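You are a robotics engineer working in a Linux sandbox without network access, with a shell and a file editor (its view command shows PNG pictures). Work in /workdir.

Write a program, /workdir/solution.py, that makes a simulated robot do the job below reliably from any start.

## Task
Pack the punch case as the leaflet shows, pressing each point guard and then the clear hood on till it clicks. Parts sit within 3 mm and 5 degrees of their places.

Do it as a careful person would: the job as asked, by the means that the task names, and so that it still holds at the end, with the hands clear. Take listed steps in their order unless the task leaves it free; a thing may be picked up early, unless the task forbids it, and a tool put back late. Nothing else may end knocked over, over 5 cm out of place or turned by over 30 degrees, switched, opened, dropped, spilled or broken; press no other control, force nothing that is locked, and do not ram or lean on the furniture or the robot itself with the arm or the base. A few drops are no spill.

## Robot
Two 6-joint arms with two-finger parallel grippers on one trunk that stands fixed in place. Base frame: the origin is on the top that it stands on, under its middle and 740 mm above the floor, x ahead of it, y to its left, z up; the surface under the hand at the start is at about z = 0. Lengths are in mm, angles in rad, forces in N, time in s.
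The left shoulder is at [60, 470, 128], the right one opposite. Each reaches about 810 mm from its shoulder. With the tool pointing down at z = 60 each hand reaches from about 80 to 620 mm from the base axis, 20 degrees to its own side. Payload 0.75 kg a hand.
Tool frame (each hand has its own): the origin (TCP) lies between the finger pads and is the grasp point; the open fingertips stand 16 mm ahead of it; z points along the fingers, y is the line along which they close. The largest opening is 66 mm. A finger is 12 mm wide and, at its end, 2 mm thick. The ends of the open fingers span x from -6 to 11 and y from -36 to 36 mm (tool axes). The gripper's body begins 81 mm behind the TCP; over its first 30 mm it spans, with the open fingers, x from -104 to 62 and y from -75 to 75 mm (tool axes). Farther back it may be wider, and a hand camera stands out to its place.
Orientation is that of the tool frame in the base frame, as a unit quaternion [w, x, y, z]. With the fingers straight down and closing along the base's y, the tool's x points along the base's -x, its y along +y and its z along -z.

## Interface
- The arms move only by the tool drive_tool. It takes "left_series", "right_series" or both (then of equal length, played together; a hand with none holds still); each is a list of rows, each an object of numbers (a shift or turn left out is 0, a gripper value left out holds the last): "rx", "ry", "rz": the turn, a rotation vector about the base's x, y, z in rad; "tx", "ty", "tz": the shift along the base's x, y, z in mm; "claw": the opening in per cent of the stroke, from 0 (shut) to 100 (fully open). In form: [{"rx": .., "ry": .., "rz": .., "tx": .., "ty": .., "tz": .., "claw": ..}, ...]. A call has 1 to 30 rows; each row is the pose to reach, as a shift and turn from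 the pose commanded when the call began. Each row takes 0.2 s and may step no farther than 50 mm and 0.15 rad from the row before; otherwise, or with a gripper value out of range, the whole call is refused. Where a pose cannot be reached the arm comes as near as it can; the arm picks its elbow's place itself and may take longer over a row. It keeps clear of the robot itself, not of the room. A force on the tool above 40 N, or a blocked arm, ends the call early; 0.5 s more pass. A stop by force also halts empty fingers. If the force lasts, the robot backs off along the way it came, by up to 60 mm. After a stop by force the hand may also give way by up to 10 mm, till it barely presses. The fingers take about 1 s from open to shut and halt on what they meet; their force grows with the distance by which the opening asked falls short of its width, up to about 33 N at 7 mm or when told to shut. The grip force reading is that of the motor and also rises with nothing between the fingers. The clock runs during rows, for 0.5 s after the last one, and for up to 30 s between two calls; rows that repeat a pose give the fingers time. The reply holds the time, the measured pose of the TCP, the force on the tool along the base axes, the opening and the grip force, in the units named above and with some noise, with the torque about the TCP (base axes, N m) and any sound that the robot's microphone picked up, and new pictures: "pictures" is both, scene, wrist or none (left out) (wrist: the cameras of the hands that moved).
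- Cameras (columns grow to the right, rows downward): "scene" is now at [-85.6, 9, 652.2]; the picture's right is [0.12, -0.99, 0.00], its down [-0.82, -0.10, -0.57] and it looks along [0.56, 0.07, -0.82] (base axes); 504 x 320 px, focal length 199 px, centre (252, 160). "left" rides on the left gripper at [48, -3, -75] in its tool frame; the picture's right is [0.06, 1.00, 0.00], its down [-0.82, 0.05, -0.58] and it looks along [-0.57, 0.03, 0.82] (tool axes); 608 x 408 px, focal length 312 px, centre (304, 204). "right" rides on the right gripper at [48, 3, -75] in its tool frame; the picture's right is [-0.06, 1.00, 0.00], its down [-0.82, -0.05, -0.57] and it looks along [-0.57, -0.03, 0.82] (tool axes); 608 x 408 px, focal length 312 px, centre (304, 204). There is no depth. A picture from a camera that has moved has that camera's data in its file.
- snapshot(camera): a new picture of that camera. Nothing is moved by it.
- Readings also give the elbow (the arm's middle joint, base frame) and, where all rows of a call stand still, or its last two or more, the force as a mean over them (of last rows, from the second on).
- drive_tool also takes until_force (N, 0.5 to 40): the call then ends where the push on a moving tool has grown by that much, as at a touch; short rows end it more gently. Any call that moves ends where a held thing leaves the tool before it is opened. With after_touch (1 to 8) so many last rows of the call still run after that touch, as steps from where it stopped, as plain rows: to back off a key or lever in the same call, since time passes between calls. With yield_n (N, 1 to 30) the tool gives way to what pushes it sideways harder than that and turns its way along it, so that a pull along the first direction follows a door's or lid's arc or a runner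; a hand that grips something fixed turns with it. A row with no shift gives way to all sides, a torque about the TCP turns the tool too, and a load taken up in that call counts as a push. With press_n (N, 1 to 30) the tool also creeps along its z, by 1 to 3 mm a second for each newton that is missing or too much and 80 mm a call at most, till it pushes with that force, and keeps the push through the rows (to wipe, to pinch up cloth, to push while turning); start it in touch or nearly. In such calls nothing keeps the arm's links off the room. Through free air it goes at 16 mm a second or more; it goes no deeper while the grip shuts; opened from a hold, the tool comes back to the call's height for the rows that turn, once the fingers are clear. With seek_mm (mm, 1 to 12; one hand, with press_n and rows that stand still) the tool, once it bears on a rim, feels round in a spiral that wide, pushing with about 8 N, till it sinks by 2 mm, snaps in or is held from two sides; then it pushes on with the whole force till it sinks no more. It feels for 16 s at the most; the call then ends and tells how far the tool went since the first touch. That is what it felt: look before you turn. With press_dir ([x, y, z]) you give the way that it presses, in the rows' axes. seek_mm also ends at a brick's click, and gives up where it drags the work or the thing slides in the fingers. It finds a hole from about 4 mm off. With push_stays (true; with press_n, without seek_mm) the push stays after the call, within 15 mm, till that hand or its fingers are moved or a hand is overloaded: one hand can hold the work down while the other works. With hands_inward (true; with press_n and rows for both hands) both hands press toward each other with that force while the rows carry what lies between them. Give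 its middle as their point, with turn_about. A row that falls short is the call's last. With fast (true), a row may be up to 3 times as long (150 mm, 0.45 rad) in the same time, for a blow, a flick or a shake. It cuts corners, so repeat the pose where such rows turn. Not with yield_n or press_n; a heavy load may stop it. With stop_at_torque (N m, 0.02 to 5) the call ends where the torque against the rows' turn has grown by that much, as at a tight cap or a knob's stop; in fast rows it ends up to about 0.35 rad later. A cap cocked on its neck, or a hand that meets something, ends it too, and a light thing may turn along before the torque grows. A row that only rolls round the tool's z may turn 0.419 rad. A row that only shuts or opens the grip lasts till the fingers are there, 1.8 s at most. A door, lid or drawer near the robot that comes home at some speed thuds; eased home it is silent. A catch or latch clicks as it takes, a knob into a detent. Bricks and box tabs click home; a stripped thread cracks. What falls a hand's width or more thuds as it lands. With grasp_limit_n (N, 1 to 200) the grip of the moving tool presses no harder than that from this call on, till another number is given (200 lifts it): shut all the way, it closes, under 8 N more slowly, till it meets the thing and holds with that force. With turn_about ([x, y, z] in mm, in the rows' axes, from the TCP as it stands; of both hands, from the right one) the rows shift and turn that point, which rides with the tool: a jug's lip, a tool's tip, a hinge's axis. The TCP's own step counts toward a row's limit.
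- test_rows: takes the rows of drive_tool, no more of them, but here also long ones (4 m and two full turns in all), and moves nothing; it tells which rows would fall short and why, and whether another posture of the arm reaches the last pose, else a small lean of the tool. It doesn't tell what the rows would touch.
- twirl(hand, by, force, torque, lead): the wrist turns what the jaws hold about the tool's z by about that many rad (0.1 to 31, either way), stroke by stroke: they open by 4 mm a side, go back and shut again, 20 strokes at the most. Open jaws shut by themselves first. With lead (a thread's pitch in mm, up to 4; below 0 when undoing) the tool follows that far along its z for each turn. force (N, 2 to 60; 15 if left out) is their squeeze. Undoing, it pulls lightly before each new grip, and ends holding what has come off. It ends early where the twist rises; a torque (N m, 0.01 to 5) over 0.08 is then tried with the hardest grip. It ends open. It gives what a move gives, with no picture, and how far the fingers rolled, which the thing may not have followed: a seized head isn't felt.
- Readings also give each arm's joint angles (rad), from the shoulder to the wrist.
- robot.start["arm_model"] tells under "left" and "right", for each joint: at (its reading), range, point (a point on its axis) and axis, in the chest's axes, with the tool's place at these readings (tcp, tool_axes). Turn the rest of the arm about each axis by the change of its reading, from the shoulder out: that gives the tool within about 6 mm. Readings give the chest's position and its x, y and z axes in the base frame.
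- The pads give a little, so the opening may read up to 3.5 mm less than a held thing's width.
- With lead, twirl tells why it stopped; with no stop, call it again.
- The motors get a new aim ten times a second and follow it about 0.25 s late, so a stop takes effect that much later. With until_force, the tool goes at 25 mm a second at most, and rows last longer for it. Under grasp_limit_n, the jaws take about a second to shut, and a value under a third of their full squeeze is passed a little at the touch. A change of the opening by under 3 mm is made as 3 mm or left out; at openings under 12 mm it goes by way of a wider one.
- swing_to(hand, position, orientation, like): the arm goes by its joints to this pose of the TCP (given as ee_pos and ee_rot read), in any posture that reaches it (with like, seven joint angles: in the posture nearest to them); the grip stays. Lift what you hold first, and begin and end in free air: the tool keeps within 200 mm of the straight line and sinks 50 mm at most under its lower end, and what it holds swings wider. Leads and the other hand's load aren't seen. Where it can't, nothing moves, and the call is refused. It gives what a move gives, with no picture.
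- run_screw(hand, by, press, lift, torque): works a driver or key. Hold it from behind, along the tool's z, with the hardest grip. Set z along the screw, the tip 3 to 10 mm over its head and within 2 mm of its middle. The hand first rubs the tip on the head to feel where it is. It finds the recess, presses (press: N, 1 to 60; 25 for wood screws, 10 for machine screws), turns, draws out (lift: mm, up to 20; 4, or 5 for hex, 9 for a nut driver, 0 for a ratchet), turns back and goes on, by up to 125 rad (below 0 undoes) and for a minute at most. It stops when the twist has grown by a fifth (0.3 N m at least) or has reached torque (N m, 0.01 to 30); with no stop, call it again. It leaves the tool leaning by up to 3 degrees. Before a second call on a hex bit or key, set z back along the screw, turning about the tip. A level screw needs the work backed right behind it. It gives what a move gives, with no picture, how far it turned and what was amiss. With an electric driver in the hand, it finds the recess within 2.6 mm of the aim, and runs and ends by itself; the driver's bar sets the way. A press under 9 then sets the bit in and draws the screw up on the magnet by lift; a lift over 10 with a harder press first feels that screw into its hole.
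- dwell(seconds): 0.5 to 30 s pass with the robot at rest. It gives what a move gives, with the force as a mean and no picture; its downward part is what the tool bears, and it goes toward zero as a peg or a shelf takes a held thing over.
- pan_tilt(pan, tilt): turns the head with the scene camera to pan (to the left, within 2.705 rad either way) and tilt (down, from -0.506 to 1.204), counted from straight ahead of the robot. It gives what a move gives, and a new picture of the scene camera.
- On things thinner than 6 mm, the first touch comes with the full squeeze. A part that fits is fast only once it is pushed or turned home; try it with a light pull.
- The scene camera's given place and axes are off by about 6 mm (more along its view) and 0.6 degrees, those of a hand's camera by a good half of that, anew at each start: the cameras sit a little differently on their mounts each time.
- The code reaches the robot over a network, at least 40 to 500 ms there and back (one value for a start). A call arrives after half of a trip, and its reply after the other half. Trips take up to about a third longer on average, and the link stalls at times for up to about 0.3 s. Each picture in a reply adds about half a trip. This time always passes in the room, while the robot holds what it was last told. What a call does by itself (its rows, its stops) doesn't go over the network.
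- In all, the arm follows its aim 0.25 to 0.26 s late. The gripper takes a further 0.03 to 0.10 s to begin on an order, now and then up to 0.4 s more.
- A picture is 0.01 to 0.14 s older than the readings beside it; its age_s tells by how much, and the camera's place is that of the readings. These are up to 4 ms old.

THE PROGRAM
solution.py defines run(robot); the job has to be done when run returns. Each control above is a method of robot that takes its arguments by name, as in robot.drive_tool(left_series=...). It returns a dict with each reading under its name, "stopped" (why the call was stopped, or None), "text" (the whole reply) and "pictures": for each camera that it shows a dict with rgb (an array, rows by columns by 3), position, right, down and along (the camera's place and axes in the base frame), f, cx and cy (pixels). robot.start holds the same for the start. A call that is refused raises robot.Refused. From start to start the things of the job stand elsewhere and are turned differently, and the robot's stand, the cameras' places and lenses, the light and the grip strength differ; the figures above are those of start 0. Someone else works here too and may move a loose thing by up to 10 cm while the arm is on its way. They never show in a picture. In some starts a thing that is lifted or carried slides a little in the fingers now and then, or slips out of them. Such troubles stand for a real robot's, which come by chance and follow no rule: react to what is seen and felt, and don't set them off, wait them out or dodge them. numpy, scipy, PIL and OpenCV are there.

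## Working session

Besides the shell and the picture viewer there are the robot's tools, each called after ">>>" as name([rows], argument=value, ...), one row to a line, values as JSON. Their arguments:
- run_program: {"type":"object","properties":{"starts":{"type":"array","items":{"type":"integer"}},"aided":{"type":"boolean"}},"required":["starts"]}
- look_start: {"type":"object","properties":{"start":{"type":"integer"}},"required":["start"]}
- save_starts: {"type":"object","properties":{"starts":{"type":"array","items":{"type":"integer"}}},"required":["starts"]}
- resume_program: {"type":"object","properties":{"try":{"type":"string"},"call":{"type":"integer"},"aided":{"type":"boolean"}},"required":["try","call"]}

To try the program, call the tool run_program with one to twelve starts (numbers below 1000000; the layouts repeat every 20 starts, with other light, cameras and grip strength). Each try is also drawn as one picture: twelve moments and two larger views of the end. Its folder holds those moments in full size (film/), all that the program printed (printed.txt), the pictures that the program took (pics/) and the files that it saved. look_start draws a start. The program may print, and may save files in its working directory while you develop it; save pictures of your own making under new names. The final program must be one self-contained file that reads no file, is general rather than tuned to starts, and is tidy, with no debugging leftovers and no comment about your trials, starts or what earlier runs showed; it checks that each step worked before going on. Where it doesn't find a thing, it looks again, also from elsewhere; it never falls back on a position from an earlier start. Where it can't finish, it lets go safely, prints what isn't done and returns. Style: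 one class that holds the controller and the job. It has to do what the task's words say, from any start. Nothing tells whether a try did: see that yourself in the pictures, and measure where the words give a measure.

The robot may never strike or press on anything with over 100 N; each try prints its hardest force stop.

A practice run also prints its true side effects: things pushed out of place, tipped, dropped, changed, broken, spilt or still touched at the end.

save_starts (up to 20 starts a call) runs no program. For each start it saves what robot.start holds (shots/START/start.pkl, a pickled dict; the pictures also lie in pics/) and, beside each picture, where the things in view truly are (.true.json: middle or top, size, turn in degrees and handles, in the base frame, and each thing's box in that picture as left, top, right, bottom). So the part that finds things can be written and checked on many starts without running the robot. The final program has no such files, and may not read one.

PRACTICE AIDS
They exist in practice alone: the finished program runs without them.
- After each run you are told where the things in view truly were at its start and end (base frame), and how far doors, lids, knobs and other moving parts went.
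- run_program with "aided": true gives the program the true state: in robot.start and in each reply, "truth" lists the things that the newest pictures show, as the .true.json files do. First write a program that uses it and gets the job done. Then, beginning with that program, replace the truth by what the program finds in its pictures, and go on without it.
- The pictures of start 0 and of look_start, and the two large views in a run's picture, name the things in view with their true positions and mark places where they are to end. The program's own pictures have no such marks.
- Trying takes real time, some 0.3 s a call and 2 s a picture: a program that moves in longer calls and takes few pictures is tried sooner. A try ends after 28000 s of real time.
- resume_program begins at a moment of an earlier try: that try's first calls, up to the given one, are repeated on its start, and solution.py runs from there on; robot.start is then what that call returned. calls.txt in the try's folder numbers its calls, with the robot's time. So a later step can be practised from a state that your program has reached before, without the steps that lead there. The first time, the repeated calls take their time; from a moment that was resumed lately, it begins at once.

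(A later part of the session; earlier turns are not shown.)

```bash
cd /workdir && sed -n 100,270p src/c_view.py; cat src/d_room.py; head -20 src/e_colour.py
```

```text
        for a in np.arange(30) * np.pi / 15:
            rows.append([*(hole + radius * heading(a)), *heading(a + np.pi / 2), 0, 0, 0, RING])

    def rectangle(x0, x1, y0, y1, z, kind, counts):
        corners = np.array([(x0, y0, z), (x1, y0, z), (x1, y1, z), (x0, y1, z)], float)
        for a, b, count in zip(corners, np.roll(corners, -1, 0), counts):
            for t in (np.arange(count) + 0.5) / max(count, 1):
                rows.append([*(a + (b - a) * t), *unit(b - a), *cross(unit(b - a), UP), kind])

    rectangle(-109.72, 149.72, -289.72, 289.72, 11.0, BLUE, (26, 58, 26, 58))
    rectangle(-44.1, 44.1, 138.8, 271.2, 21.45, CREAM, (12, 20, 12, 20))
    rectangle(-37.5, 37.5, -66, 66, 16.45, CREAM, (0, 16, 0, 16))
    rectangle(-17, 17, -118.45, 118.45, 16.45, CREAM, (5, 0, 5, 0))
    rows = np.array(rows)
    return rows[:, :3], rows[:, 3:6], rows[:, 6:9], rows[:, 9].astype(int)


FIXED_EDGES = fixed_edges()


def edge_shades(rgb):
    """Three shades in which rings, cream and the blue board are brighter than what is round them."""
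    r, g, b = np.moveaxis(rgb, -1, 0)
    return np.stack([np.maximum(np.maximum(r, g), b), r, 2 * (b - r) / (r + g + b + 0.15)], -1)


def edges_in(view, margin=0):
    points, tangents, outward, kinds = FIXED_EDGES
    face_shows = ((view.at - points) * outward).sum(1) > 0
    pixels = project(view, points)
    keep = (depth(view, points) > 25) & (np.abs(pixels - view.centre) < view.centre + margin).all(1)
    for solid in view.blockers:
        keep &= ~hides(solid, view.at, points)
    return points[keep], tangents[keep], kinds[keep], face_shows[keep]


def rough_turn(view, reach):
    """Turns the camera, by up to reach, to where the fixed edges meet most of the picture's."""
    points, tangents, kinds, _ = edges_in(view, 30)
    points = points + (kinds == RING)[:, None] * cross(tangents, UP) * RING_WIDTH / 2
    normals = normals_in(view, points, tangents)[1]
    shades = edge_shades(view.rgb)
    soft = cv2.GaussianBlur(shades, (0, 0), 3.0 * view.f / 312)
    soft[..., RING] = cv2.GaussianBlur(shades[..., RING], (0, 0), 1.5 * view.f / 312)
    slopes = np.stack([cv2.Sobel(soft, -1, 1, 0), cv2.Sobel(soft, -1, 0, 1)], -1) * (view.clear > 250)[..., None, None]
    steps = np.arange(-reach, reach + 1e-6, 0.5 * DEG)
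    turns = np.array([(a, b, c) for a in steps for b in steps for c in steps[len(steps) // 2 % 2::2]])
    tries = view.axes @ Rotation.from_rotvec(turns).as_matrix()
    scores = []
    for some in np.array_split(tries, len(tries) // 500 + 1):
        local = (points - view.at) @ some
        pixels = np.rint(local[..., :2] / local[..., 2:] * view.f + view.centre).astype(int)
        inside = ((pixels >= 0) & (pixels < view.clear.shape[::-1])).all(-1)
        pixels *= inside[..., None]
        meets = (slopes[pixels[..., 1], pixels[..., 0], kinds] * normals).sum(-1) * inside
        scores.append(np.clip(meets, -0.25, 0.25).sum(1))
    view.axes = tries[np.concatenate(scores).argmax()]


def locate_camera(view, spread, reaches):
    """Fits the view's pose to the fixed edges, given the covariance of its turn and place.

    Returns the information that the picture holds on the pose, its pull away from the fitted
    pose, and the counts of edge points that agree and that were looked for.
    """
    at0, axes0, prior = view.at, view.axes, np.linalg.inv(spread)
    info, pull, agree, sought = np.zeros((6, 6)), np.zeros(6), 0, 0
    for reach in reaches:
        points, tangents, kinds, face_shows = edges_in(view)
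        keep = ~face_shows | (reach > 3)
        points, tangents, kinds = points[keep], tangents[keep], kinds[keep]
        pixels, normals = normals_in(view, points, tangents)
        offsets = np.arange(-reach - 1, reach + 1.01, 0.5)
        lines = pixels[:, None] + normals[:, None] * offsets[:, None]
        seen = in_sight(view, lines).all(1)
        if seen.sum() < 8:
            break
        ring = kinds == RING
        rim = project(view, points + cross(tangents, UP) * RING_WIDTH / 2) - pixels
        rim = (ring * np.maximum(np.abs((rim * normals).sum(1)), 1.3))[:, None, None] * normals[:, None]
        rise, fall = (edge_shades(sample(view.rgb, lines + way * rim))[np.arange(len(kinds)), :, kinds] for way in (-1, 1))
        shades = rise - ring[:, None] * fall
        shift, height = peaks(shades[:, 2:] - shades[:, :-2], offsets[1:-1])
        good = seen & (height > 0.02)
        points, normals, found = points[good], normals[good], (pixels + normals * shift[:, None])[good]
        for _ in range(3):
            miss = ((found - project(view, points)) * normals).sum(1)
            arm, z = points - view.at, depth(view, points)[:, None]
            flat = (project(view, points) - view.centre) / view.f
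            grad = view.f / z * (np.c_[normals, -(normals * flat).sum(1)] @ view.axes.T)
            slope = np.c_[cross(grad, arm), -grad]
            weight = 1 / (1 + (miss / (0.25 * reach)) ** 2) / max(1.0, 0.5 * reach) ** 2
            info, pull = slope.T * weight @ slope, slope.T * weight @ miss
            away = np.r_[turn_of(view.axes @ axes0.T), view.at - at0]
            step = np.linalg.solve(info + prior, pull - prior @ away)
            view.axes, view.at = turn(step[:3]) @ view.axes, view.at + step[3:]
            pull = pull - info @ step
        agree, sought = int((np.abs(miss) < 0.8).sum()), int(seen.sum())
    return info, pull, agree, sought


def locate_world(view):
    """The world frame in the base frame, from a picture of the scene camera; None if not found."""
    x, y = np.arange(-160, 700, 4.0), np.arange(-600, 600, 4.0)
    points = np.stack(grid(x, y, [BOARD_TOP]), -1).reshape(len(x), len(y), 3)
    blue = np.clip(edge_shades(sample(view.rgb, project(view, points)))[..., BLUE] / 0.2, -1, 1)
    u, v = np.arange(-240, 241, 4.0), np.arange(-360, 361, 4.0)
    around = np.stack(grid(u, v, [BOARD_TOP + 2]), -1).reshape(len(u), len(v), 3)
    best = (0.25, None, None)
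    for yaw in np.arange(-30, 31, 1.5) * DEG:
        local = around @ rot_z(yaw)
        outside = gap_to(BOARD, local - 3 * UP)
        covered = np.minimum(gap_to(RACK, local), gap_to(BLOCK, local)) < 2
        pattern = np.where((outside < 0) & ~covered, 1.0, -1.0) * ((np.abs(outside) < 30) | covered)
        pattern[(gap_to(BOARD, local * [1, 1, 0] + 6 * UP) < 0) & (pattern == 0)] = 0.3
        match = cv2.matchTemplate(blue, pattern.astype(np.float32), cv2.TM_CCORR) / np.abs(pattern).sum()
        i, j = np.unravel_index(match.argmax(), match.shape)
        best = max(best, (match[i, j], np.array([x[i] - u[0], y[j] - v[0], 0]), yaw), key=lambda row: row[0])
    _, origin, yaw = best
    if origin is None:
        return None
    seen = Bag(**{**vars(view), "at": (view.at - origin) @ rot_z(yaw), "axes": rot_z(-yaw) @ view.axes})
    spread = np.diag(np.r_[0.6 * DEG, 0.6 * DEG, 2 * DEG, 15, 15, 8] ** 2)
    agree, sought = locate_camera(seen, spread, (5, 4, 3, 2, 1.5))[2:]
    if agree < 60:
        return None
    to_base = view.axes @ seen.axes.T
    origin = view.at - to_base @ seen.at
    return Bag(origin=origin * [1, 1, 0], axes=rot_z(np.arctan2(to_base[1, 0], to_base[0, 0])))


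PICTURE_JITTER = np.diag(np.r_[[0.0006] * 3, [0.15] * 3] ** 2)


def sight_of(arm, view):
    """Locates a hand's picture in the world. Returns what that tells of the arm, or None."""
    slope = camera_slope(arm, view.q)
    spread = slope @ arm.spread @ slope.T + PICTURE_JITTER
    doubt = np.sqrt(np.trace(spread[:3, :3]) + np.trace(spread[3:, 3:]) / 250 ** 2)
    at, axes = true_camera(arm, view.q)
    rough, found = doubt > 0.8 * DEG, []
    for shift in [(0, 0, 0), (1, 1, 0), (-1, 1, 0), (-1, -1, 0), (1, -1, 0)][:5 if rough else 1]:
        view.at, view.axes = at + shift * np.sqrt(spread.diagonal()[3:]), axes
        if rough:
            rough_turn(view, np.ceil(min(3 * doubt, 8 * DEG) / DEG) * DEG)
        reaches = (12, 10, 8, 6, 4, 3, 2, 1.5)[0 if rough else 3 if doubt > 0.3 * DEG else 5:]
        found.append((*locate_camera(view, spread, reaches), view.at, view.axes))
        if found[-1][2] > 0.92 * found[-1][3]:
            break
    info, pull, agree, sought, view.at, view.axes = max(found, key=lambda result: result[2])
    view.agreement = (agree, sought)
    if agree < (120 if rough else 20) or agree < (0.72 if rough else 0.55) * sought:
        view.at, view.axes = at, axes
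        return None
    soften = np.linalg.inv(np.eye(6) + info @ PICTURE_JITTER)
    return Bag(q=view.q, slope=slope, info=soften @ info, pull=soften @ pull, at=view.at, axes=view.axes)


def recalibrate(arm):
    """Fits the arm's calibration to all its located pictures; those that disagree count less."""
    q, slopes, infos, pulls, places, axes = (np.array([getattr(sight, name) for sight in arm.sights])
                                             for name in ("q", "slope", "info", "pull", "at", "axes"))
    for attempt in range(4):
        at, fitted = true_camera(arm, q)
        miss = np.c_[turn_of(axes @ back(fitted)), places - at]
        weights = 1 / (1 + (attempt > 0) * (apply(infos, miss) * miss).sum(1) / 30)
        arm.spread = np.linalg.inv(np.diag(CALIBRATION_SPREAD ** -2.0)
                                   + np.tensordot(weights, back(slopes) @ infos @ slopes, 1))
        pull = weights @ apply(back(slopes), pulls + apply(infos, miss))
        arm.fit = arm.fit + arm.spread @ (pull - arm.fit / CALIBRATION_SPREAD ** 2)


# ---------------------------------------------------------------- what the arms may hit

def box(centre, half, axes=np.eye(3)):
    return Bag(centre=np.array(centre, float), half=np.array(half, float), axes=axes)


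def rod(start, end, radius):
    start, end = np.array(start, float), np.array(end, float)
    return box((start + end) / 2, [radius, norm(end - start) / 2], frame_of(unit(end - start)))


def gap_to(solid, points):
    """Distance of points from a box or a rod; negative inside."""
    local = np.abs((points - solid.centre) @ solid.axes)
    if len(solid.half) == 2:
        local = np.stack([np.hypot(local[..., 0], local[..., 1]), local[..., 2]], -1)
    out = local - solid.half
    return norm(np.maximum(out, 0)) + np.minimum(out.max(-1), 0)


def hides(solid, eye, points):
    """True where the solid stands between the eye and the points."""
    half = solid.half if len(solid.half) == 3 else solid.half[[0, 0, 1]] * [0.9, 0.9, 1]
    start, way = (eye - solid.centre) @ solid.axes, (points - eye) @ solid.axes + 1e-9
    near, far = (-np.sign(way) * half - start) / way, (np.sign(way) * half - start) / way
    return np.maximum(near.max(-1), 0) < np.minimum(far.min(-1), 1 - 1.5 / norm(way))


TABLE = box([0, 0, -50], [1000, 1000, 50])
BOARD = box([20, 0, 6], [130, 290, 6])
RACK = box([0, 205, 17], [44, 66, 5])
BLOCK = box([0, 0, 27], [21.5, 102.5, 15])
BACK_OF_TABLE = box([260, 0, 125], [20, 320, 156], rot_y(30 * DEG))
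FLOORS = [TABLE, BOARD]
FIXTURES = FLOORS + [RACK, BLOCK, box([0, 0, 16], [29, 110, 4]),
                     box([0, 0, 14], [37.5, 67, 2.5]), box([0, 0, 14], [17.5, 118.5, 2.5])]


def robot_stand(world):
    """The camera's mast and the arms' feet."""
    rods = [([0, 0, 0], [0, 0, 110], 50), ([0, 0, 110], [-85, 0, 650], 36)]
    for x, y, _ in map(shoulder, HANDS):
        rods += [([x, y, 0], [x, y, 22], 105), ([x, y, 0], [x, y, 170], 66)]
    return [rod((a - world.origin) @ world.axes, (b - world.origin) @ world.axes, r) for a, b, r in rods]


# Sections of a finger in tool axes: z, its span in x, and its span in y beyond the pad's face.
FINGER = np.array([[15, -1, 9, 0, 2], [8, -3, 10, 0.5, 5], [0, -6, 11, 1.3, 8], [-10, -10, 13, 2.5, 13],
                   [-20, -14, 15, 4, 18], [-31, -18, 18, 5, 22], [-43, -23, 25, 6, 26],
                   [-54, -26, 28, 7, 28], [-66, -20, 20, 7, 29]])
# Balls (x, y, z, radius) that cover the rail, the camera, the bracket and the wrist.
GRIPPER = np.array([[x, y, -86, 17] for x in (-9, 9) for y in (-64, -38, -13, 13, 38, 64)]
                   + [[50, 0, -82, 14], [30, 0, -88, 9], [-28, 0, -100, 20], [-58, 0, -128, 22]]
                   + [[-92, y, z, 24] for y in (-8, 8) for z in (-116, -136)]
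                   + [[-5, 0, -118, 30], [0, 0, -160, 36], [0, 0, -200, 42]], float)


def finger_balls(opening):
    z, x0, x1, inner, outer = FINGER.T
    radius, y = (outer - inner) / 2, (opening + inner + outer) / 2
    return np.vstack([np.c_[x, side * y, z, radius] for side in (-1, 1)
                      for x in (x0 + 0.7 * radius, (x0 + x1) / 2, x1 - 0.7 * radius)])


def arm_balls(pose, tool_balls):
    """Centres and radii of the balls on the tool and along the forearm."""
    on_tool = pose.tcp[..., None, :] + tool_balls[:, :3] @ back(pose.axes)
    steps = np.linspace(0, 0.85, 6)[:, None]
    on_forearm = pose.elbow[..., None, :] + steps * (pose.wrist - pose.elbow)[..., None, :]
    return np.concatenate([on_tool, on_forearm], -2), np.r_[tool_balls[:, 3], 50, [38] * 5]


def arm_solids(pose, opening):
    """The whole arm as a few boxes and rods."""
    blocks = [([0, 0, -86], [22, 78, 13]), ([40, 0, -83], [22, 9, 10]), ([-57, 0, -126], [58, 25, 31])]
    for side in (-1, 1):
        blocks += [([x, side * (opening / 2 + y), z], half) for x, y, z, half in
                   ((3, 5, 7, [9, 4.5, 9.5]), (0, 11, -16, [17, 10, 14]), (1, 17, -52, [27, 13, 22]))]
    solids = [box(pose.tcp + pose.axes @ at, half, pose.axes) for at, half in blocks]
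    beyond = 35 * unit(pose.wrist - pose.elbow)
    return solids + [rod(pose.tcp - 98 * pose.axes[:, 2], pose.wrist, 36),
                     rod(pose.elbow - beyond, pose.wrist + beyond, 42), rod(pose.shoulder, pose.elbow, 55)]


def clearance(pose, tool_balls, solids, enough=40.0):
    """For each pose the arm's least distance from the solids and from its own forearm."""
    centres, radii = arm_balls(pose, tool_balls)
    least = np.full(centres.shape[:-2], enough)
    middle, span = pose.tcp - 90 * pose.axes[..., 2], (norm(tool_balls[:, :3] + 90 * UP) + tool_balls[:, 3]).max()
    for solid in solids:
        near = gap_to(solid, middle) < span + enough
        near |= (gap_to(solid, centres[..., -6:, :]) < 50 + enough).any(-1)
        if near.any():
            least[near] = np.minimum(least[near], (gap_to(solid, centres[near]) - radii).min(-1))
    forearm = unit(pose.elbow - pose.wrist)[..., None, :]
    lumps = pose.tcp[..., None, :] + GRIPPER[:-3, :3] @ back(pose.axes) - pose.wrist[..., None, :]
    off_forearm = norm(lumps - forearm * np.maximum((lumps * forearm).sum(-1, keepdims=True), 0))
    own = (off_forearm - GRIPPER[:-3, 3] - 30).min(-1)
    return np.where(own < 0, np.minimum(least, own), least)



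# ---------------------------------------------------------------- colours

RED, YELLOW, GREEN, WHITE, MILKY = range(5)
BOARD_COLOUR = np.array([0.33, 0.44, 0.56])
# Sums of red, green and blue that are greater inside a thing of each colour than round it.
TINTS = np.array([[1, -1, 0], [0.5, 0.5, -1], [-0.9, 1.8, -0.9], [0, 0, 0], [0, 0, 1]], np.float32)


def board_colour(view):
    """The board's colour in a picture; None if too little of it shows."""
    points = np.stack(grid(np.r_[-100:-45:9, 50:145:12], np.arange(-280, 285, 12.0), [BOARD_TOP]), -1)
    rgb = sample(view.rgb, project(view, points))[visible(view, points)]
    rgb = rgb[rgb[:, 2] > 1.08 * rgb[:, 0]]
    return np.median(rgb, 0) if len(rgb) > 25 else None


def balanced(view, pixels):
    return sample(view.rgb, pixels) * view.arm.gain
```

```bash
cd /workdir && cat src/g_find.py src/h_grasp.py
```

```text
# ---------------------------------------------------------------- finding things

def views_of(point, views, blockers, count):
    """The nearest few pictures that show this point."""
    views = [view for view in views if visible(view, point[None], blockers)[0]]
    return sorted(views, key=lambda view: norm(view.at - point))[:count]


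def summits(height, least, size):
    """Indices of the local highs of a map, the highest first."""
    tops = np.argwhere((height >= cv2.dilate(height, np.ones((size, size)))) & (height > least))
    return tops[np.argsort(-height[tuple(tops.T)])]


def find_leaflet(views):
    """The leaflet, by its lower edge and its sides."""
    def poses(x, y, yaw):
        axes = rot_z(yaw * DEG) @ rot_y(30 * DEG)
        return np.c_[x, y, 0 * x + 2] + LEAFLET.size[2] * axes[..., 2], axes

    x, y, yaw = grid(np.arange(150, 290, 2.5), [0.0], np.arange(-12, 12.1, 1))
    best = likeness(LEAFLET, *poses(x, y, yaw), views).argmax()
    along, x, yaw = grid(np.arange(-130, 131, 2.5), x[best] + np.array([-2, 0, 2]), yaw[best] + np.array([-0.7, 0, 0.7]))
    centres, axes = poses(x - along * np.sin(yaw * DEG), along, yaw)
    best = likeness(LEAFLET, centres, axes, views).argmax()
    leaflet = new_thing(LEAFLET, centres[best], axes[best])
    return fit_pose(leaflet, views, spread_of([0.2, 0.2, 2], [4, 4, 0.5]), (4, 3, 2), FIXTURES)


def find_hood(views, leaflet):
    """The hood, standing or on its side, as a milky block with edges. Which way it opens is left open."""
    step = 3.0
    x, y = np.arange(-360, 330, step), np.arange(-500, 501, step)
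    around = np.stack(grid(*[np.arange(-42, 43) * step] * 2), -1).reshape(85, 85, 2)
    yaws, blockers, found = np.arange(-90, 90, 2) * DEG, FIXTURES + solids_of(leaflet), []
    for lying in (0, 1):
        half = HOOD.size[::-1] if lying else HOOD.size
        points = np.stack(grid(x, y, [2 * half[2] + 6]), -1).reshape(len(x), len(y), 3)
        votes = np.array([shares(balanced(view, project(view, points)))[..., MILKY] for view in views])
        seen = np.array([in_sight(view, project(view, points)) for view in views])
        milky = (((votes * seen).sum(0) / (seen.sum(0) + 0.7)) ** 2).astype(np.float32)
        milky[(points - leaflet.centre) @ leaflet.axes[:, 0] > -25] = 0.3
        matches = []
        for yaw in yaws:
            beyond = (np.abs(around @ rot_z(yaw)[:2, :2]) - half[:2]).max(-1)
            inside, border = beyond < 0, (beyond > 3) & (beyond < 18)
            pattern = inside / inside.sum() - 0.7 * border / border.sum()
            matches.append(cv2.matchTemplate(milky, pattern.astype(np.float32), cv2.TM_CCORR))
        for i, j in summits(np.max(matches, 0), 0.1, 11)[:2]:
            centre, yaw = np.array([x[i + 42], y[j + 42], half[2]]), yaws[np.array(matches)[:, i, j].argmax()]
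            near = views_of(centre + 12 * UP, views, blockers, 8)
            if not near:
                continue
            for way, reach, floors in ((0, 30, (0, 12)), (1, 30, (0, 12)), (0, 6, (0, 12)), (1, 6, (0, 12))):
                shift, turned, floor = grid(np.arange(-reach, reach + 0.1, 2), np.arange(-6, 6.1, 1) * DEG * (1 - way) , floors)
                centres = centre * [1, 1, 0] + shift[:, None] * rot_z(yaw)[:, way] + (floor + half[2])[:, None] * UP
                axes = rot_z(yaw + turned) @ rot_y(lying * np.pi / 2)
                corners = centres[:, None] + HOOD.edges[0, ::6] @ back(axes)
                free = np.min([gap_to(solid, corners).min(-1) for solid in blockers[2:]], 0) > -4
                scores = likeness(HOOD, centres, axes, near) * free
                centre, yaw = centres[scores.argmax()], yaw + turned[scores.argmax()]
            if scores.max() > 0.12:
                hood = new_thing(HOOD, centre, axes[scores.argmax()])
                found.append(fit_pose(hood, views, spread_of([0.3, 0.3, 2], [3, 3, 0.5]), (3, 2, 1.5), FIXTURES))
    return max((hood for hood in found if hood.support > 0.45), key=lambda hood: hood.support, default=None)


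def rest_poses(kind, spot, tilt):
    """Poses in which a part may rest at this tilt, with its first piece near the spot."""
    yaws = np.arange(0, 1 if tilt == 0 else 180 if tilt == 90 and kind not in PUNCHES else 360, 15) * DEG
    dx, dy, yaw = grid(*[np.arange(-15, 15.1, 3) if kind is CANISTER else np.arange(-7.5, 7.6, 2.5)] * 2, yaws)
    axes = rot_z(yaw) @ rot_y(tilt * DEG)
    centres = np.c_[spot[0] + dx, spot[1] + dy, 0 * dx] - kind.pieces[0][2] * axes[..., 2] * [1, 1, 0]
    below = centres - (0 < tilt < 90) * kind.half * axes[..., 2]
    floor = ground(below, [BOARD] if kind in PUNCHES and tilt == 0 else FIXTURES)
    centres[:, 2] = floor + kind.half * np.cos(tilt * DEG) + kind.radius * np.sin(tilt * DEG)
    return centres, axes


def can_rest(kind, centres, axes, solids):
    """False for poses in which a part would cut into a solid, or lean on nothing."""
    along, skin = skin_of(kind)[:, 2], centres[:, None] + skin_of(kind) @ back(axes)
    in_rack = (gap_to(RACK, centres - kind.half * axes[..., 2]) < 0) & (axes[:, 2, 2] > 0.95) & (kind in PUNCHES)
    gaps = np.min([gap_to(solid, skin) + 99 * (in_rack[:, None] & (solid is RACK)) for solid in solids], 0)
    rise = axes[:, 2, 2:]
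    held_up = np.where(along * rise >= 0, gaps, 99).min(1) < 4
    return (gaps.min(1) > -4) & (held_up | (np.abs(rise[:, 0]) > 0.97) | (np.abs(rise[:, 0]) < 0.2))


def identify(spot, options, views, solids):
    """The part, of these kinds at these tilts, that best explains the pictures near a spot; or None."""
    views, tries = views_of(spot, views, solids, 6), []
    near = [solid for solid in solids if gap_to(solid, spot) < 90 or solid is TABLE]
    for kind, tilt in options if views else ():
        centres, axes = rest_poses(kind, spot, tilt)
        able = can_rest(kind, centres, axes, near)
        scores = likeness(kind, centres[able], axes[able], views[:4]) if able.any() else np.zeros(1)
        if scores.max() > 0.15:
            part, flat = new_thing(kind, centres[able][scores.argmax()], axes[able][scores.argmax()]), tilt in (0, 90)
            fit_pose(part, views, spread_of([0.4, 0.4, 10], [4, 4, 0.7]) if flat else spread_of(12, 4), (4, 2.5, 1.5, 1), solids)
            if can_rest(kind, part.centre[None], part.axes[None], near)[0]:
                part.support -= 0.06 * (not flat)
                tries.append(part)
    return max((part for part in tries if part.support > 0.35), key=lambda part: part.support, default=None)


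def rests(kinds, *tilts):
    return [(kind, tilt) for kind in kinds for tilt in tilts]


# What to look for in each colour at each height over the ground, and at which tilts it may rest.
LAYERS = [(RED, 9, rests(GUARDS[:1], 0, 50, 90)), (GREEN, 11, rests(GUARDS[2:], 0, 50, 90)),
          (YELLOW, 55, rests(PUNCHES, 0)), (YELLOW, 10, rests(GUARDS[1:2], 0, 50, 90) + rests(PUNCHES, 90)),
          (WHITE, 20, rests([CANISTER], 0, 60, 90))]


def paint_out(views, thing):
    """Copies of the pictures in which a part's own pixels no longer count."""
    copies = [Bag(**{**vars(view), "clear": view.clear.copy()}) for view in views]
    for view in copies:
        if depth(view, thing.centre) > 60:
            points = outline(thing.kind, thing.centre, thing.axes, view.at)[0]
            cv2.fillConvexPoly(view.clear, cv2.convexHull(np.int32(np.rint(project(view, points)))), 0)
    return copies


def spots_of(colour, height, views, blockers):
    """The places at this height over the ground on whose colour the pictures agree."""
    x, y = np.arange(-300, 240, 3.0), np.arange(-460, 461, 3.0)
    points = np.stack(grid(x, y, [height]), -1)
    points[:, 2] += ground(points, [BOARD] if height > 50 else FIXTURES)
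    votes = np.array([shares(balanced(view, project(view, points)))[:, colour] for view in views])
    some = (votes > 0.5).any(0)
    gaps = np.min([gap_to(solid, points[some]) for solid in blockers if solid is not RACK], 0)
    some[some] = gaps > (7 if colour == WHITE else 3)
    if colour == WHITE:
        some &= votes.sum(0) > 0.4 * sum(in_sight(view, project(view, points)) for view in views)
    seen = np.array([visible(view, points[some], blockers) for view in views])
    agree = np.zeros(len(points), np.float32)
    agree[some] = (votes[:, some] * seen).sum(0) / (seen.sum(0) + 0.4)
    agree = agree.reshape(len(x), len(y))
    agree = cv2.GaussianBlur(agree, (0, 0), 2.0 if colour == WHITE else 0.9) - 0.5 * cv2.GaussianBlur(agree, (0, 0), 7)
    return [points[i * len(y) + j] for i, j in summits(agree, 0.27, 5)[:14]]


def find_parts(views, solids):
    """The parts that the pictures show among the solids that are known."""
    def taken(point, things):
        return any(gap_to(solid, point) < 3 for thing in things for solid in solids_of(thing))

    sure, doubtful = [], []
    for colour, height, options in LAYERS:
        blockers = solids + [solid for thing in sure for solid in solids_of(thing)]
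        for spot in spots_of(colour, height, views, blockers):
            part = None if taken(spot, sure) else identify(spot, options, views, blockers)
            if part:
                (sure if part.support > 0.65 else doubtful).append(part)
    found = []
    for part in sorted(sure + doubtful, key=lambda part: -part.support * part.sought ** 0.2):
        support, blockers = part.support, solids + [solid for thing in found for solid in solids_of(thing)]
        fit_pose(part, views_of(part.centre, views, solids, 6), spread_of(0.3, 0.3), (1,), blockers)
        part.support = min(support, part.support)
        least = 0.6 if gap_to(BLOCK, part.centre) < 13 else 0.5 if part.kind is CANISTER else 0.38
        if part.support > least and not taken(part.centre, found):
            found.append(part)
            views = paint_out(views, part)
    return found


# ---------------------------------------------------------------- ways to hold a thing

PAD_MIDDLE, GAPE = 4.0, 11.0
FINGERTIP = np.array([PAD_MIDDLE, 0.0, 16.0])


def holds_of(kind):
    """Families of poses of a thing in the tool's frame, each with the width between the pads."""
    def family(width, axes, deep, grip_at, worth, roll_step):
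        return Bag(centre=np.c_[0 * deep + PAD_MIDDLE, 0 * deep, deep] - grip_at * axes[..., 2], axes=axes,
                   width=width, worth=worth - 0.5 * (deep - 7), rolls=np.arange(0, 360, roll_step) * DEG)

    if kind is HOOD:
        lean = np.array([0, 12, 24, 36, -12, -24, -36]) * DEG
        return [family(2 * HOOD.size[0], rot_y(np.pi - lean) @ rot_z(np.pi / 2), np.full(7, 7.0), HOOD.grip_at, 0, 180)]
    leans, depths = np.array([0, 12, 24, 33, 41, 49, 57, 66, 78, 90, 114, 123, 131, 139]) * DEG, np.array([7, 9.5, 11.5])
    lean, deep = grid(np.r_[leans, -leans[1:]], depths)
    families = [family(2 * kind.radius, rot_y(np.pi - lean), deep, kind.grip_at, 0, 10)]
    if 2 * kind.half + GAPE < STROKE:
        way, deep = grid((-1, 1), depths)
        families.append(family(2 * kind.half, rot_x(way * np.pi / 2), deep, 0.0, -2, 10))
    return families


def tool_for(centre, axes, hold_centre, hold_axes):
    """The tool's pose that gives a thing this pose when it is held in this way."""
    tool = axes @ back(hold_axes)
    return centre - apply(tool, hold_centre), tool


def way_out(axes):
    """The steepest way up on which open fingers pass what lies between them."""
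    return unit(UP - axes[..., 1] * axes[..., 2:, 1])


def stances(arm, pose, holds, solids):
    """For each hold the worth of the best way to have the thing at this pose, and that way's roll."""
    tcp, axes = tool_for(pose.centre, pose.axes @ rot_z(holds.rolls), holds.centre[:, None], holds.axes[:, None])
    q, balls = joints_for(arm, tcp, axes), np.vstack([finger_balls(holds.width + GAPE), GRIPPER])
    balls[:, 3] += np.maximum(-balls[:, 2], 0) / 35
    able = (joint_room(q) > 0) & (np.abs(axes[..., 2, 1]) < 0.55)
    able[able] = clearance(true_arm(arm, q[able]), balls, FLOORS, 1.0) > 0.7
    room, joints = np.full(able.shape, 10.0), joint_room(q)
    others = [solid for solid in solids if not any(solid is floor for floor in FLOORS)]
    for rise in (0, 22, 50):
        higher = joints_for(arm, tcp + rise * way_out(axes), axes)
        joints = np.minimum(joints, joint_room(higher))
        able &= joints > 0
        room[able] = np.minimum(room[able], clearance(true_arm(arm, higher[able]), balls, others, 10.0))
        able &= room > 1
    tilt = angle(axes[..., 2], -UP) / (45 * DEG)
    worth = 6 * np.log(np.maximum(room, 1)) + 12 * np.minimum(joints, 0.35) - 3 * tilt ** 2 - 8 * np.abs(axes[..., 2, 1])
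    worth = np.where(able, worth - 0.3 * np.abs(q[..., 5]), -np.inf)
    return Bag(arm=arm, holds=holds, worth=worth.max(1), roll=holds.rolls[worth.argmax(1)])


def best_move(here, there):
    """The best way to take a thing and set it down, given the stances at both ends; or None."""
    moves = []
    for a, b in zip(here, there):
        worth = a.worth + b.worth + a.holds.worth
        k = worth.argmax()
        if worth[k] > -np.inf:
            moves.append(Bag(worth=worth[k], arm=a.arm, take_roll=a.roll[k], put_roll=b.roll[k],
                             hold=Bag(centre=a.holds.centre[k], axes=a.holds.axes[k], width=a.holds.width)))
    return max(moves, key=lambda move: move.worth, default=None)
```

```bash
cd /workdir && cat src/m_motion.py src/n_look.py src/o_stock.py
```

```text
# ---------------------------------------------------------------- the controller and the job

SAFE_HEIGHT = 110.0
PARKED = np.array([0.5, -0.83, 2.0, 0.0, 1.9, 0.0])


class Stuck(Exception):
    """The step in hand cannot go on as planned."""


class Lost(Stuck):
    """A thing is not where it was thought to be."""


class Packer:
    """Drives both arms, keeps track of what lies where, and packs the case."""

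    def __init__(self, robot):
        self.robot = robot
        self.random = np.random.default_rng(0)
        self.world = Bag(origin=np.zeros(3), axes=np.eye(3))
        self.arms = [self.new_arm(hand) for hand in HANDS]
        self.leaflet, self.hood, self.loose, self.packed = None, None, [], {}
        self.views, self.clicks, self.stale = [], 0, True

    def new_arm(self, hand):
        start = self.robot.start
        q, lens = read_joints(hand, start), new_view(start["pictures"][hand])
        a = forward(hand, q)
        return Bag(hand=hand, world=self.world, q=q, aim=q, aim_known=False, sag=np.zeros(6), way=np.zeros(6),
                   friction=FRICTION.copy(), opening=start[hand + "_opening"], held=None, hold=None,
                   gain=np.ones(3, np.float32), board_colours=[],
                   lens=lens, lens_at=(lens.at - a.tcp) @ a.axes, lens_axes=a.axes.T @ lens.axes,
                   fit=np.zeros(18), spread=np.diag(CALIBRATION_SPREAD ** 2), sights=[])

    def other(self, arm):
        return self.arms[arm is self.arms[0]]

    # ------------------------------------------------------------ moving

    def note(self, reply):
        """Takes in the readings of a reply."""
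        for arm in self.arms:
            arm.q, arm.opening = read_joints(arm.hand, reply), reply[arm.hand + "_opening"]
        self.reply, self.clicks = reply, self.clicks + ("click" in reply["text"])

    def drive(self, aims, opening=None, pictures=None):
        """Plays rows of joint aims, given as (arm, rows) pairs. False if the call was stopped."""
        done, count = 0, len(aims[0][1])
        while done < count:
            series, size = {}, 30
            for arm, rows in aims:
                now, then = forward(arm.hand, arm.aim), forward(arm.hand, rows[done:done + 30])
                series[arm.hand] = np.c_[then.tcp - now.tcp, turn_of(then.axes @ now.axes.T)]
                size = min(size, np.r_[norm(series[arm.hand][:, 3:]) > 2.0, True].argmax())
            options = {"pictures": pictures} if pictures and done + size == count else {}
            claw = {} if opening is None else {"claw": float(np.clip(100 * opening / STROKE, 0, 100))}
            for hand, rows in series.items():
                options[hand + "_series"] = [dict(zip(("tx", "ty", "tz", "rx", "ry", "rz"), row), **claw)
                                             for row in rows[:size].tolist()]
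            self.note(self.robot.drive_tool(**options))
            done += size
            for arm, rows in aims:
                arm.aim = arm.q if self.reply["stopped"] else rows[done - 1]
                arm.aim_known &= not self.reply["stopped"]
            if self.reply["stopped"]:
                return False
        return True

    def leads(self, arm, path):
        """Aims that lead each joint along the path against its friction, then let it rest."""
        steps, way = np.diff(np.vstack([arm.q, path]), axis=0), np.zeros((len(path) + 1, 6))
        for i, step in enumerate(steps):
            way[i + 1] = np.where(np.abs(step) > 2e-5, np.sign(step), way[i])
        path = np.vstack([arm.q, path, [path[-1]] * 3])
        lead = np.vstack([way[1], way[1:], way[-1], way[-1], np.zeros(6)]) * arm.friction
        return path + droop(arm.hand, path) + arm.sag + lead, way[-1]

    def follow(self, arm, path, free=True, **options):
        """Takes the joints along a path. In free air the miss at its end teaches the next move."""
        path = np.atleast_2d(path)
        (aims, way), far = self.leads(arm, path), np.abs(path[-1] - arm.q).max() > 0.15
        if not self.drive([(arm, aims)], **options):
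            raise Stuck(self.reply["stopped"])
        if free:
            miss = np.clip(path[-1] - arm.q, -0.02, 0.02)
            arm.sag = np.clip(arm.sag + (0.8 if far else 0.6) * miss, -0.04, 0.04)
            turned = (way * arm.way < 0) & (not far)
            arm.friction = np.clip(arm.friction + 0.2 * miss * way * turned, 0.6 * FRICTION, 1.6 * FRICTION)
        arm.way = np.where(way != 0, way, arm.way)

    def grip(self, arm, opening, **options):
        """Moves the fingers alone."""
        if not self.drive([(arm, np.array([arm.aim] * 3))], opening, **options):
            raise Stuck(self.reply["stopped"])

    def straight(self, arm, tcp, axes, step=6.0, start=None):
        """Joint rows that take the tool on a straight line."""
        now = true_arm(arm, arm.q if start is None else start)
        twist = turn_of(axes @ now.axes.T)
        count = int(max(norm(tcp - now.tcp) / step, norm(twist) / (0.01 * step))) + 1
        share = np.arange(1, count + 1)[:, None] / count
        return joints_for(arm, now.tcp + (tcp - now.tcp) * share, turn(twist * share) @ now.axes)

    def slide(self, arm, tcp, axes, step=6.0, **options):
        path = self.straight(arm, tcp, axes, step)
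        if joint_room(path).min() < -0.08 or np.abs(np.diff(np.vstack([arm.q, path]), axis=0)).max() > 0.3:
            raise Stuck("out of reach")
        self.follow(arm, path, **options)

    def slope(self, arm, point):
        """How a point that rides with the tool shifts, and how the tool turns, with each joint."""
        shift, twist = np.split(jacobian(arm.hand, arm.q + arm.fit[:6]).T, 2, axis=1)
        shift, twist = shift @ self.world.axes, twist @ self.world.axes
        return np.c_[shift + cross(twist, true_arm(arm, arm.q).axes @ point), twist].T

    def settle(self, arm, tcp, axes, point=np.zeros(3), level=0.5, height=1.0, tilt=1.2 * DEG, tries=8):
        """Nudges a point that rides with the tool to where it would be in this pose of the tool."""
        weight, sag = 1 / np.array([level, level, height, tilt, tilt, tilt]), arm.sag
        for attempt in range(tries + 1):
            now = true_arm(arm, arm.q)
            miss = np.r_[tcp + (axes - now.axes) @ point - now.tcp, turn_of(axes @ now.axes.T)] * weight
            worst = max(norm(miss[:2]), abs(miss[2]), norm(miss[3:]))
            if worst < 1 + 0.08 * attempt or attempt == tries:
                return worst
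            if norm(self.slope(arm, point)[:3] @ (arm.sag - sag)) > 9:
                arm.sag = sag
                raise Stuck("something holds the hand back")
            goal = arm.q + best_nudge(self.slope(arm, point) * weight[:, None], miss, SCATTER)
            count = int(np.abs(goal - arm.q).max() / 0.02) + 1
            self.follow(arm, np.linspace(arm.q, goal, count + 1)[1:])

    # ------------------------------------------------------------ keeping clear

    def scenery(self, *without):
        """All solids but the arms, what they hold, and these things."""
        without += tuple(arm.held for arm in self.arms)
        things = [self.leaflet, self.hood, *self.loose, *self.packed.values()]
        solids = FIXTURES + robot_stand(self.world) + ([] if self.leaflet else [BACK_OF_TABLE])
        return solids + [solid for thing in things if thing and not any(thing is other for other in without)
                         for solid in solids_of(thing)]

    def solids(self, arm, *without):
        """All that this arm has to keep clear of."""
        other = self.other(arm)
        solids = self.scenery(*without) + arm_solids(true_arm(other, other.q), other.opening)
        return solids + (solids_of(self.in_hand(other)) if other.held else [])

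    def in_hand(self, arm):
        """The held thing, at the pose that the arm now gives it."""
        now = true_arm(arm, arm.q)
        arm.held.centre, arm.held.axes = now.tcp + now.axes @ arm.hold.centre, now.axes @ arm.hold.axes
        return arm.held

    def balls(self, arm, opening=None):
        """The balls that cover the hand and what it holds."""
        balls = [finger_balls(arm.opening if opening is None else opening), GRIPPER]
        return np.vstack(balls + ([held_balls(arm.held.kind, arm.hold.centre, arm.hold.axes)] if arm.held else []))

    def room(self, arm, q, balls=None, solids=None):
        """The arm's clearance at each of these joint angles; far below zero where it can't go."""
        q = np.atleast_2d(q)
        least, able = np.full(len(q), -99.0), joint_room(q) > -0.08
        if able.any():
            least[able] = clearance(true_arm(arm, q[able]), self.balls(arm) if balls is None else balls,
                                    self.solids(arm) if solids is None else solids)
        return least

    def route(self, arm, goal, margin, opening=None):
        """Corners of a path in joint space that keeps the margin, except close to its ends."""
        balls, solids = self.balls(arm, max(arm.opening, opening or 0)), self.solids(arm)
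        ends = np.array([arm.q, goal])
        tips, end_room = true_arm(arm, ends).tcp, self.room(arm, ends, balls, solids)

        def raised(q, height):
            return q - np.eye(6)[1] * height / max(norm((forward(arm.hand, q).tcp - shoulder(arm.hand))[:2]), 250)

        def tucked(q):
            return np.r_[q[0], -0.5, 1.6, 0.5 * q[3], 1.5, q[5]]

        def shortfall(corners):
            path = np.vstack([np.linspace(a, b, int(np.abs(b - a).max() / 0.05) + 3)
                              for a, b in zip([arm.q] + corners, corners)])
            away = norm(true_arm(arm, path).tcp[:, None] - tips)
            need = np.minimum(margin, (np.minimum(end_room, margin) - 1.5 + 0.25 * away).min(1))
            return (need - self.room(arm, path, balls, solids)).max()

        centres, radii = arm_balls(true_arm(arm, ends), balls)
        below = (SAFE_HEIGHT - (centres[..., 2] - radii).min(1)) * (norm(tips[1] - tips[0]) > 70)
        vias = [[raised(q, height) for q, height in zip(ends, below) if height > 10], []]
        vias += [[raised(q, height) for q in some] for height in (45, 100, 170) for some in (ends[:1], ends[1:], ends)]
        for height in (0, 60):
            vias += [[raised(arm.q, height), *some, raised(goal, height)]
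                     for some in ([tucked((arm.q + goal) / 2)], [tucked(arm.q), tucked(goal)])]
        vias += [[raised(arm.q, 50), tucked((arm.q + goal) / 2) + self.random.normal(0, 0.4, 6), raised(goal, 50)]
                 for _ in range(25)]
        best = (0.5 * margin, None)
        for via in vias:
            best = min(best, (shortfall(via + [goal]), via + [goal]), key=lambda pair: pair[0])
            if best[0] <= 0:
                break
        return best[1]

    def travel(self, arm, goal, margin=16.0, opening=None, pictures=None):
        """Goes to the joint angles round everything, sending the other arm home if it is in the way."""
        corners, other = self.route(arm, goal, margin, opening), self.other(arm)
        if corners is None and np.abs(other.q - PARKED).max() > 0.2 and goal is not PARKED:
            self.travel(other, PARKED)
            corners = self.route(arm, goal, margin, opening)
        if corners is None:
            raise Stuck("no way there")
        path = np.vstack([paced(arm.hand, a, b) for a, b in zip([arm.q] + corners, corners)])
        self.follow(arm, path, opening=opening, pictures=pictures if arm.aim_known else None)
        if not arm.aim_known:
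            self.renew_aim(arm)
            self.follow(arm, goal, pictures=pictures)

    def renew_aim(self, arm):
        """Gives the arm an absolute aim, from which the rows of later calls count."""
        a = forward(arm.hand, arm.aim)
        x, y, z, w = Rotation.from_matrix(a.axes).as_quat().tolist()
        try:
            self.note(self.robot.swing_to(hand=arm.hand, position=a.tcp.tolist(), orientation=[w, x, y, z],
                                          like=np.insert(arm.aim, 2, 0).tolist()))
            arm.aim_known, arm.sag = not self.reply["stopped"], np.zeros(6)
        except self.robot.Refused:
            pass

    def park(self, arm):
        if np.abs(arm.q - PARKED).max() > 0.1:
            self.travel(arm, PARKED)

    # ------------------------------------------------------------ looking

    def find_world(self):
        """Parks both arms and finds the board with the scene camera."""
        for arm in self.arms:
            self.follow(arm, paced(arm.hand, arm.q, PARKED), opening=STROKE)
            self.renew_aim(arm)
        for pan, tilt in ((0, 1.05), (0.25, 0.9), (-0.25, 0.9), (0, 1.2)):
            world = locate_world(new_view(self.robot.pan_tilt(pan=pan, tilt=tilt)["pictures"]["scene"]))
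            if world:
                self.world.origin, self.world.axes = world.origin, world.axes
                return
        raise Stuck("the board is not to be seen")

    def view_from(self, arm):
        """The hand's picture in the last reply, located in the world."""
        view, other = new_view(self.reply["pictures"][arm.hand]), self.other(arm)
        view.arm, view.q, view.opening = arm, arm.q, arm.opening
        view.clear = finger_mask(arm, arm.opening)
        view.blockers = robot_stand(self.world) + arm_solids(true_arm(other, other.q), other.opening)
        sight = sight_of(arm, view)
        view.located = sight is not None
        if sight:
            arm.sights.append(sight)
            recalibrate(arm)
            colour = board_colour(view)
            if colour is not None:
                arm.board_colours.append(colour)
                arm.gain = np.float32(BOARD_COLOUR / np.median(arm.board_colours, 0))
        return view

    def picture(self, arm):
        self.grip(arm, None, pictures="wrist")
        return self.view_from(arm)

    def lookouts(self, arm, targets, distances, margin):
        """Postures, with their camera poses, from which the hand's camera has one of the targets in view."""
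        pick, count = self.random.uniform, 12000
        axes = tool_axes(pick(-np.pi, np.pi, count), pick(-1.1, 0.9, count))
        sights = axes @ rot_y(-pick(0.35, 0.85, count))
        at = targets[self.random.integers(len(targets), size=count)] - pick(*distances, count)[:, None] * sights[..., 2]
        q = joints_for(arm, at - axes @ arm.lens_at, axes)
        able = np.flatnonzero(joint_room(q) > 0.05)
        able = able[self.room(arm, q[able], self.balls(arm, STROKE)) > margin][:300]
        clear = finger_mask(arm, STROKE)
        return q[able], [Bag(**{**vars(arm.lens), "at": a, "axes": b, "clear": clear})
                         for a, b in zip(at[able], axes[able] @ arm.lens_axes)]

    def look_from(self, arm, q):
        self.travel(arm, q, 22, STROKE, "wrist")
        return self.view_from(arm)

    def vantages(self, arm, thing, distances, merit, margin):
        """Postures from which the camera shows the thing, with the worth of each, the best first."""
        q, lenses = self.lookouts(arm, thing.centre[None], distances, margin)
        if not lenses:
            return []
        eyes = np.array([lens.at for lens in lenses])
        points = thing.centre + skin_of(thing.kind) @ thing.axes.T
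        blockers = self.solids(arm, thing)
        hidden = np.any([hides(solid, eyes[:, None], points) for solid in blockers], 0)
        shown = (np.array([in_sight(lens, project(lens, points)) for lens in lenses]) & ~hidden).mean(1)
        anchors = np.array([min(in_sight(lens, project(lens, FIXED_EDGES[0][::4])).sum() / 30, 1) for lens in lenses])
        worth = shown ** 2 * merit(eyes) * (1 + 0.3 * anchors) / (1 + 0.06 * np.abs(q - arm.q).max(1))
        return [(worth[k], arm, q[k]) for k in np.argsort(-worth)[:4]]

    def look_at(self, arms, thing, distances, merit, margin=22):
        """A picture of the thing from the best place that one of these arms can get to; or None."""
        options = [option for arm in arms for option in self.vantages(arm, thing, distances, merit, margin)]
        for worth, arm, q in sorted(options, key=lambda option: -option[0]):
            if worth > 0.01 and self.route(arm, q, 22, STROKE):
                return self.look_from(arm, q)
        return None

    def survey(self, arm, count):
        """Takes pictures of the arm's side of the table, each from where it adds the most."""
        cells = np.stack(grid(np.arange(-280, 200, 30.0), np.arange(-440, 441, 30.0), [15.0]), -1)
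        worth = np.where(gap_to(BOARD, cells) < 100, 1.0, 0.4) * (cells[:, 1] * SIDE[arm.hand] < 60)
        pick = self.random.uniform
        targets = np.c_[pick(-170, 170, 1500), -SIDE[arm.hand] * pick(-20, 360, 1500), np.full(1500, 15)]
        q, lenses = self.lookouts(arm, targets, (250, 330), 38)
        axes, screens = np.array([lens.axes for lens in lenses]), solids_of(self.hood) if self.hood else []

        def shown(view):
            return visible(view, cells, screens) * np.clip((330 / norm(cells - view.at)) ** 3, 0, 1)

        shows = np.array([shown(lens) for lens in lenses])
        anchored = np.array([visible(lens, HOLES).sum() >= 5 and visible(lens, FIXED_EDGES[0]).sum() > 300 for lens in lenses])
        for _ in range(count):
            score = shows @ (worth * 0.45 ** sum((shown(view) for view in self.views), np.zeros(len(cells))))
            for view in self.views:
                score *= np.clip(norm(turn_of(axes @ view.axes.T)) / 0.9, 0.1 if view.arm is arm else 1, 1)
            score *= np.where(anchored | (len(arm.sights) >= 5), 1, 0.01) / (1 + 0.08 * np.abs(q - arm.q).max(1))
            self.views.append(self.look_from(arm, q[score.argmax()]))
        if len(arm.sights) < 4:
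            raise Stuck(f"the {arm.hand} hand's camera does not find the board")
        views = [view for view in self.views if view.arm is arm]
        for view in views:
            view.clear = finger_mask(arm, view.opening)
        if len(arm.sights) <= len(views):
            arm.sights = list(filter(None, (sight_of(arm, view) for view in views)))
            recalibrate(arm)

    # ------------------------------------------------------------ knowing what lies where

    def take_stock(self, count):
        """Looks over the whole table and finds the leaflet, the hood and every loose part anew."""
        if self.stale:
            self.views = []
        for arm in self.arms:
            self.survey(arm, count)
            self.park(arm)
        self.leaflet, self.stale = find_leaflet(self.views), False
        self.hood = find_hood(self.views, self.leaflet)
        self.loose = []
        for index, slot in enumerate(SLOTS[:-1]):
            if index in self.packed and not self.still_there(self.packed[index], self.views):
                del self.packed[index]
            if index not in self.packed:
                self.find_in(index, views_of(slot.centre + 22 * UP, self.views, self.scenery(), 6))
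                break
        self.loose = find_parts(self.views, self.scenery())

    def find_in(self, index, views):
        """Books the slot's thing as packed if the pictures show it there, be it not yet pressed home."""
        slot, blockers = SLOTS[index], self.scenery(self.packed.get(index), self.hood if index == 13 else None)
        found = [fit_pose(new_thing(slot.kind, slot.centre + height * UP, slot.axes), views,
                          spread_of(1.5, [1, 1, 3]), (3, 2, 1.5, 1), blockers) for height in (0, 4, 8)]
        thing = max(found, key=lambda thing: thing.support)
        self.found_in = thing
        if thing.support > 0.4 and norm((thing.centre - slot.centre)[:2]) < 3 and angle(thing.axes[:, 2], UP) < 5 * DEG:
            self.packed[index] = thing

    def still_there(self, thing, views, *without):
        """False if the pictures show the thing's place without it."""
        check = fit_pose(Bag(**vars(thing)), views, spread_of(2, 1), (2.5, 1.5), self.scenery(thing, *without))
        return check.sought < 14 or check.support > 0.25

    def inspect(self, part):
        """Looks closely at a loose part: what it is, how it lies, and which end is its top."""
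        options, views = rests(PUNCHES, 0, 90) if part.kind in PUNCHES else rests([part.kind], 0, 55, 90), []
        for _ in range(5):
            dark, shown = hollowness(part, views, self.scenery(part))
            want = np.where(shown < 1.5, 1.0, 0.25) * (not part.facing)

            def merit(eyes):
                way = unit(eyes - part.centre)
                ends = (np.clip(way @ part.axes[:, 2:] * [-1, 1], 0, 0.8) ** 2 * want).max(1) + 0.02
                fresh = np.min([np.full(len(eyes), 0.8)] + [angle(way, view.at - part.centre) for view in views], 0)
                return (ends if want.any() else norm(way[:, :2])) * (0.2 + fresh) * 150 / norm(eyes - part.centre)

            view = self.look_at(self.arms, part, (120, 200), merit)
            if not view:
                break
            views.append(view)
            seen = identify(part.centre + part.kind.pieces[0][2] * part.axes[:, 2], options,
                            views + views_of(part.centre, self.views, self.scenery(part), 3), self.scenery(part))
            if not seen or not self.still_there(seen, [view], part):
                raise Lost(f"the {part.kind.name} is not where it was")
            part.kind, part.centre, part.axes, part.support, part.views = seen.kind, seen.centre, seen.axes, seen.support, views
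            if self.tell_facing(part, views):
                return
        raise Stuck(f"cannot tell how the {part.kind.name} lies")

    def tell_facing(self, part, views):
        """Turns the part's z towards its closed end. False if the pictures leave that open."""
        if part.kind in PUNCHES:
            return True
        dark, shown = hollowness(part, views, self.scenery(part))
        hollow = np.where(shown > 1, (dark > 0.6) * 1.0 - (dark < 0.15), 0)
        if shown.min() > 1 and abs(dark[0] - dark[1]) > 0.2:
            hollow = dark
        self.facing_seen = (dark, shown)
        if hollow[1] > hollow[0]:
            part.axes = part.axes @ rot_y(np.pi)
        part.facing = hollow[0] != hollow[1] or (part.kind is CANISTER and shown.min() > 1)
        return part.facing
```

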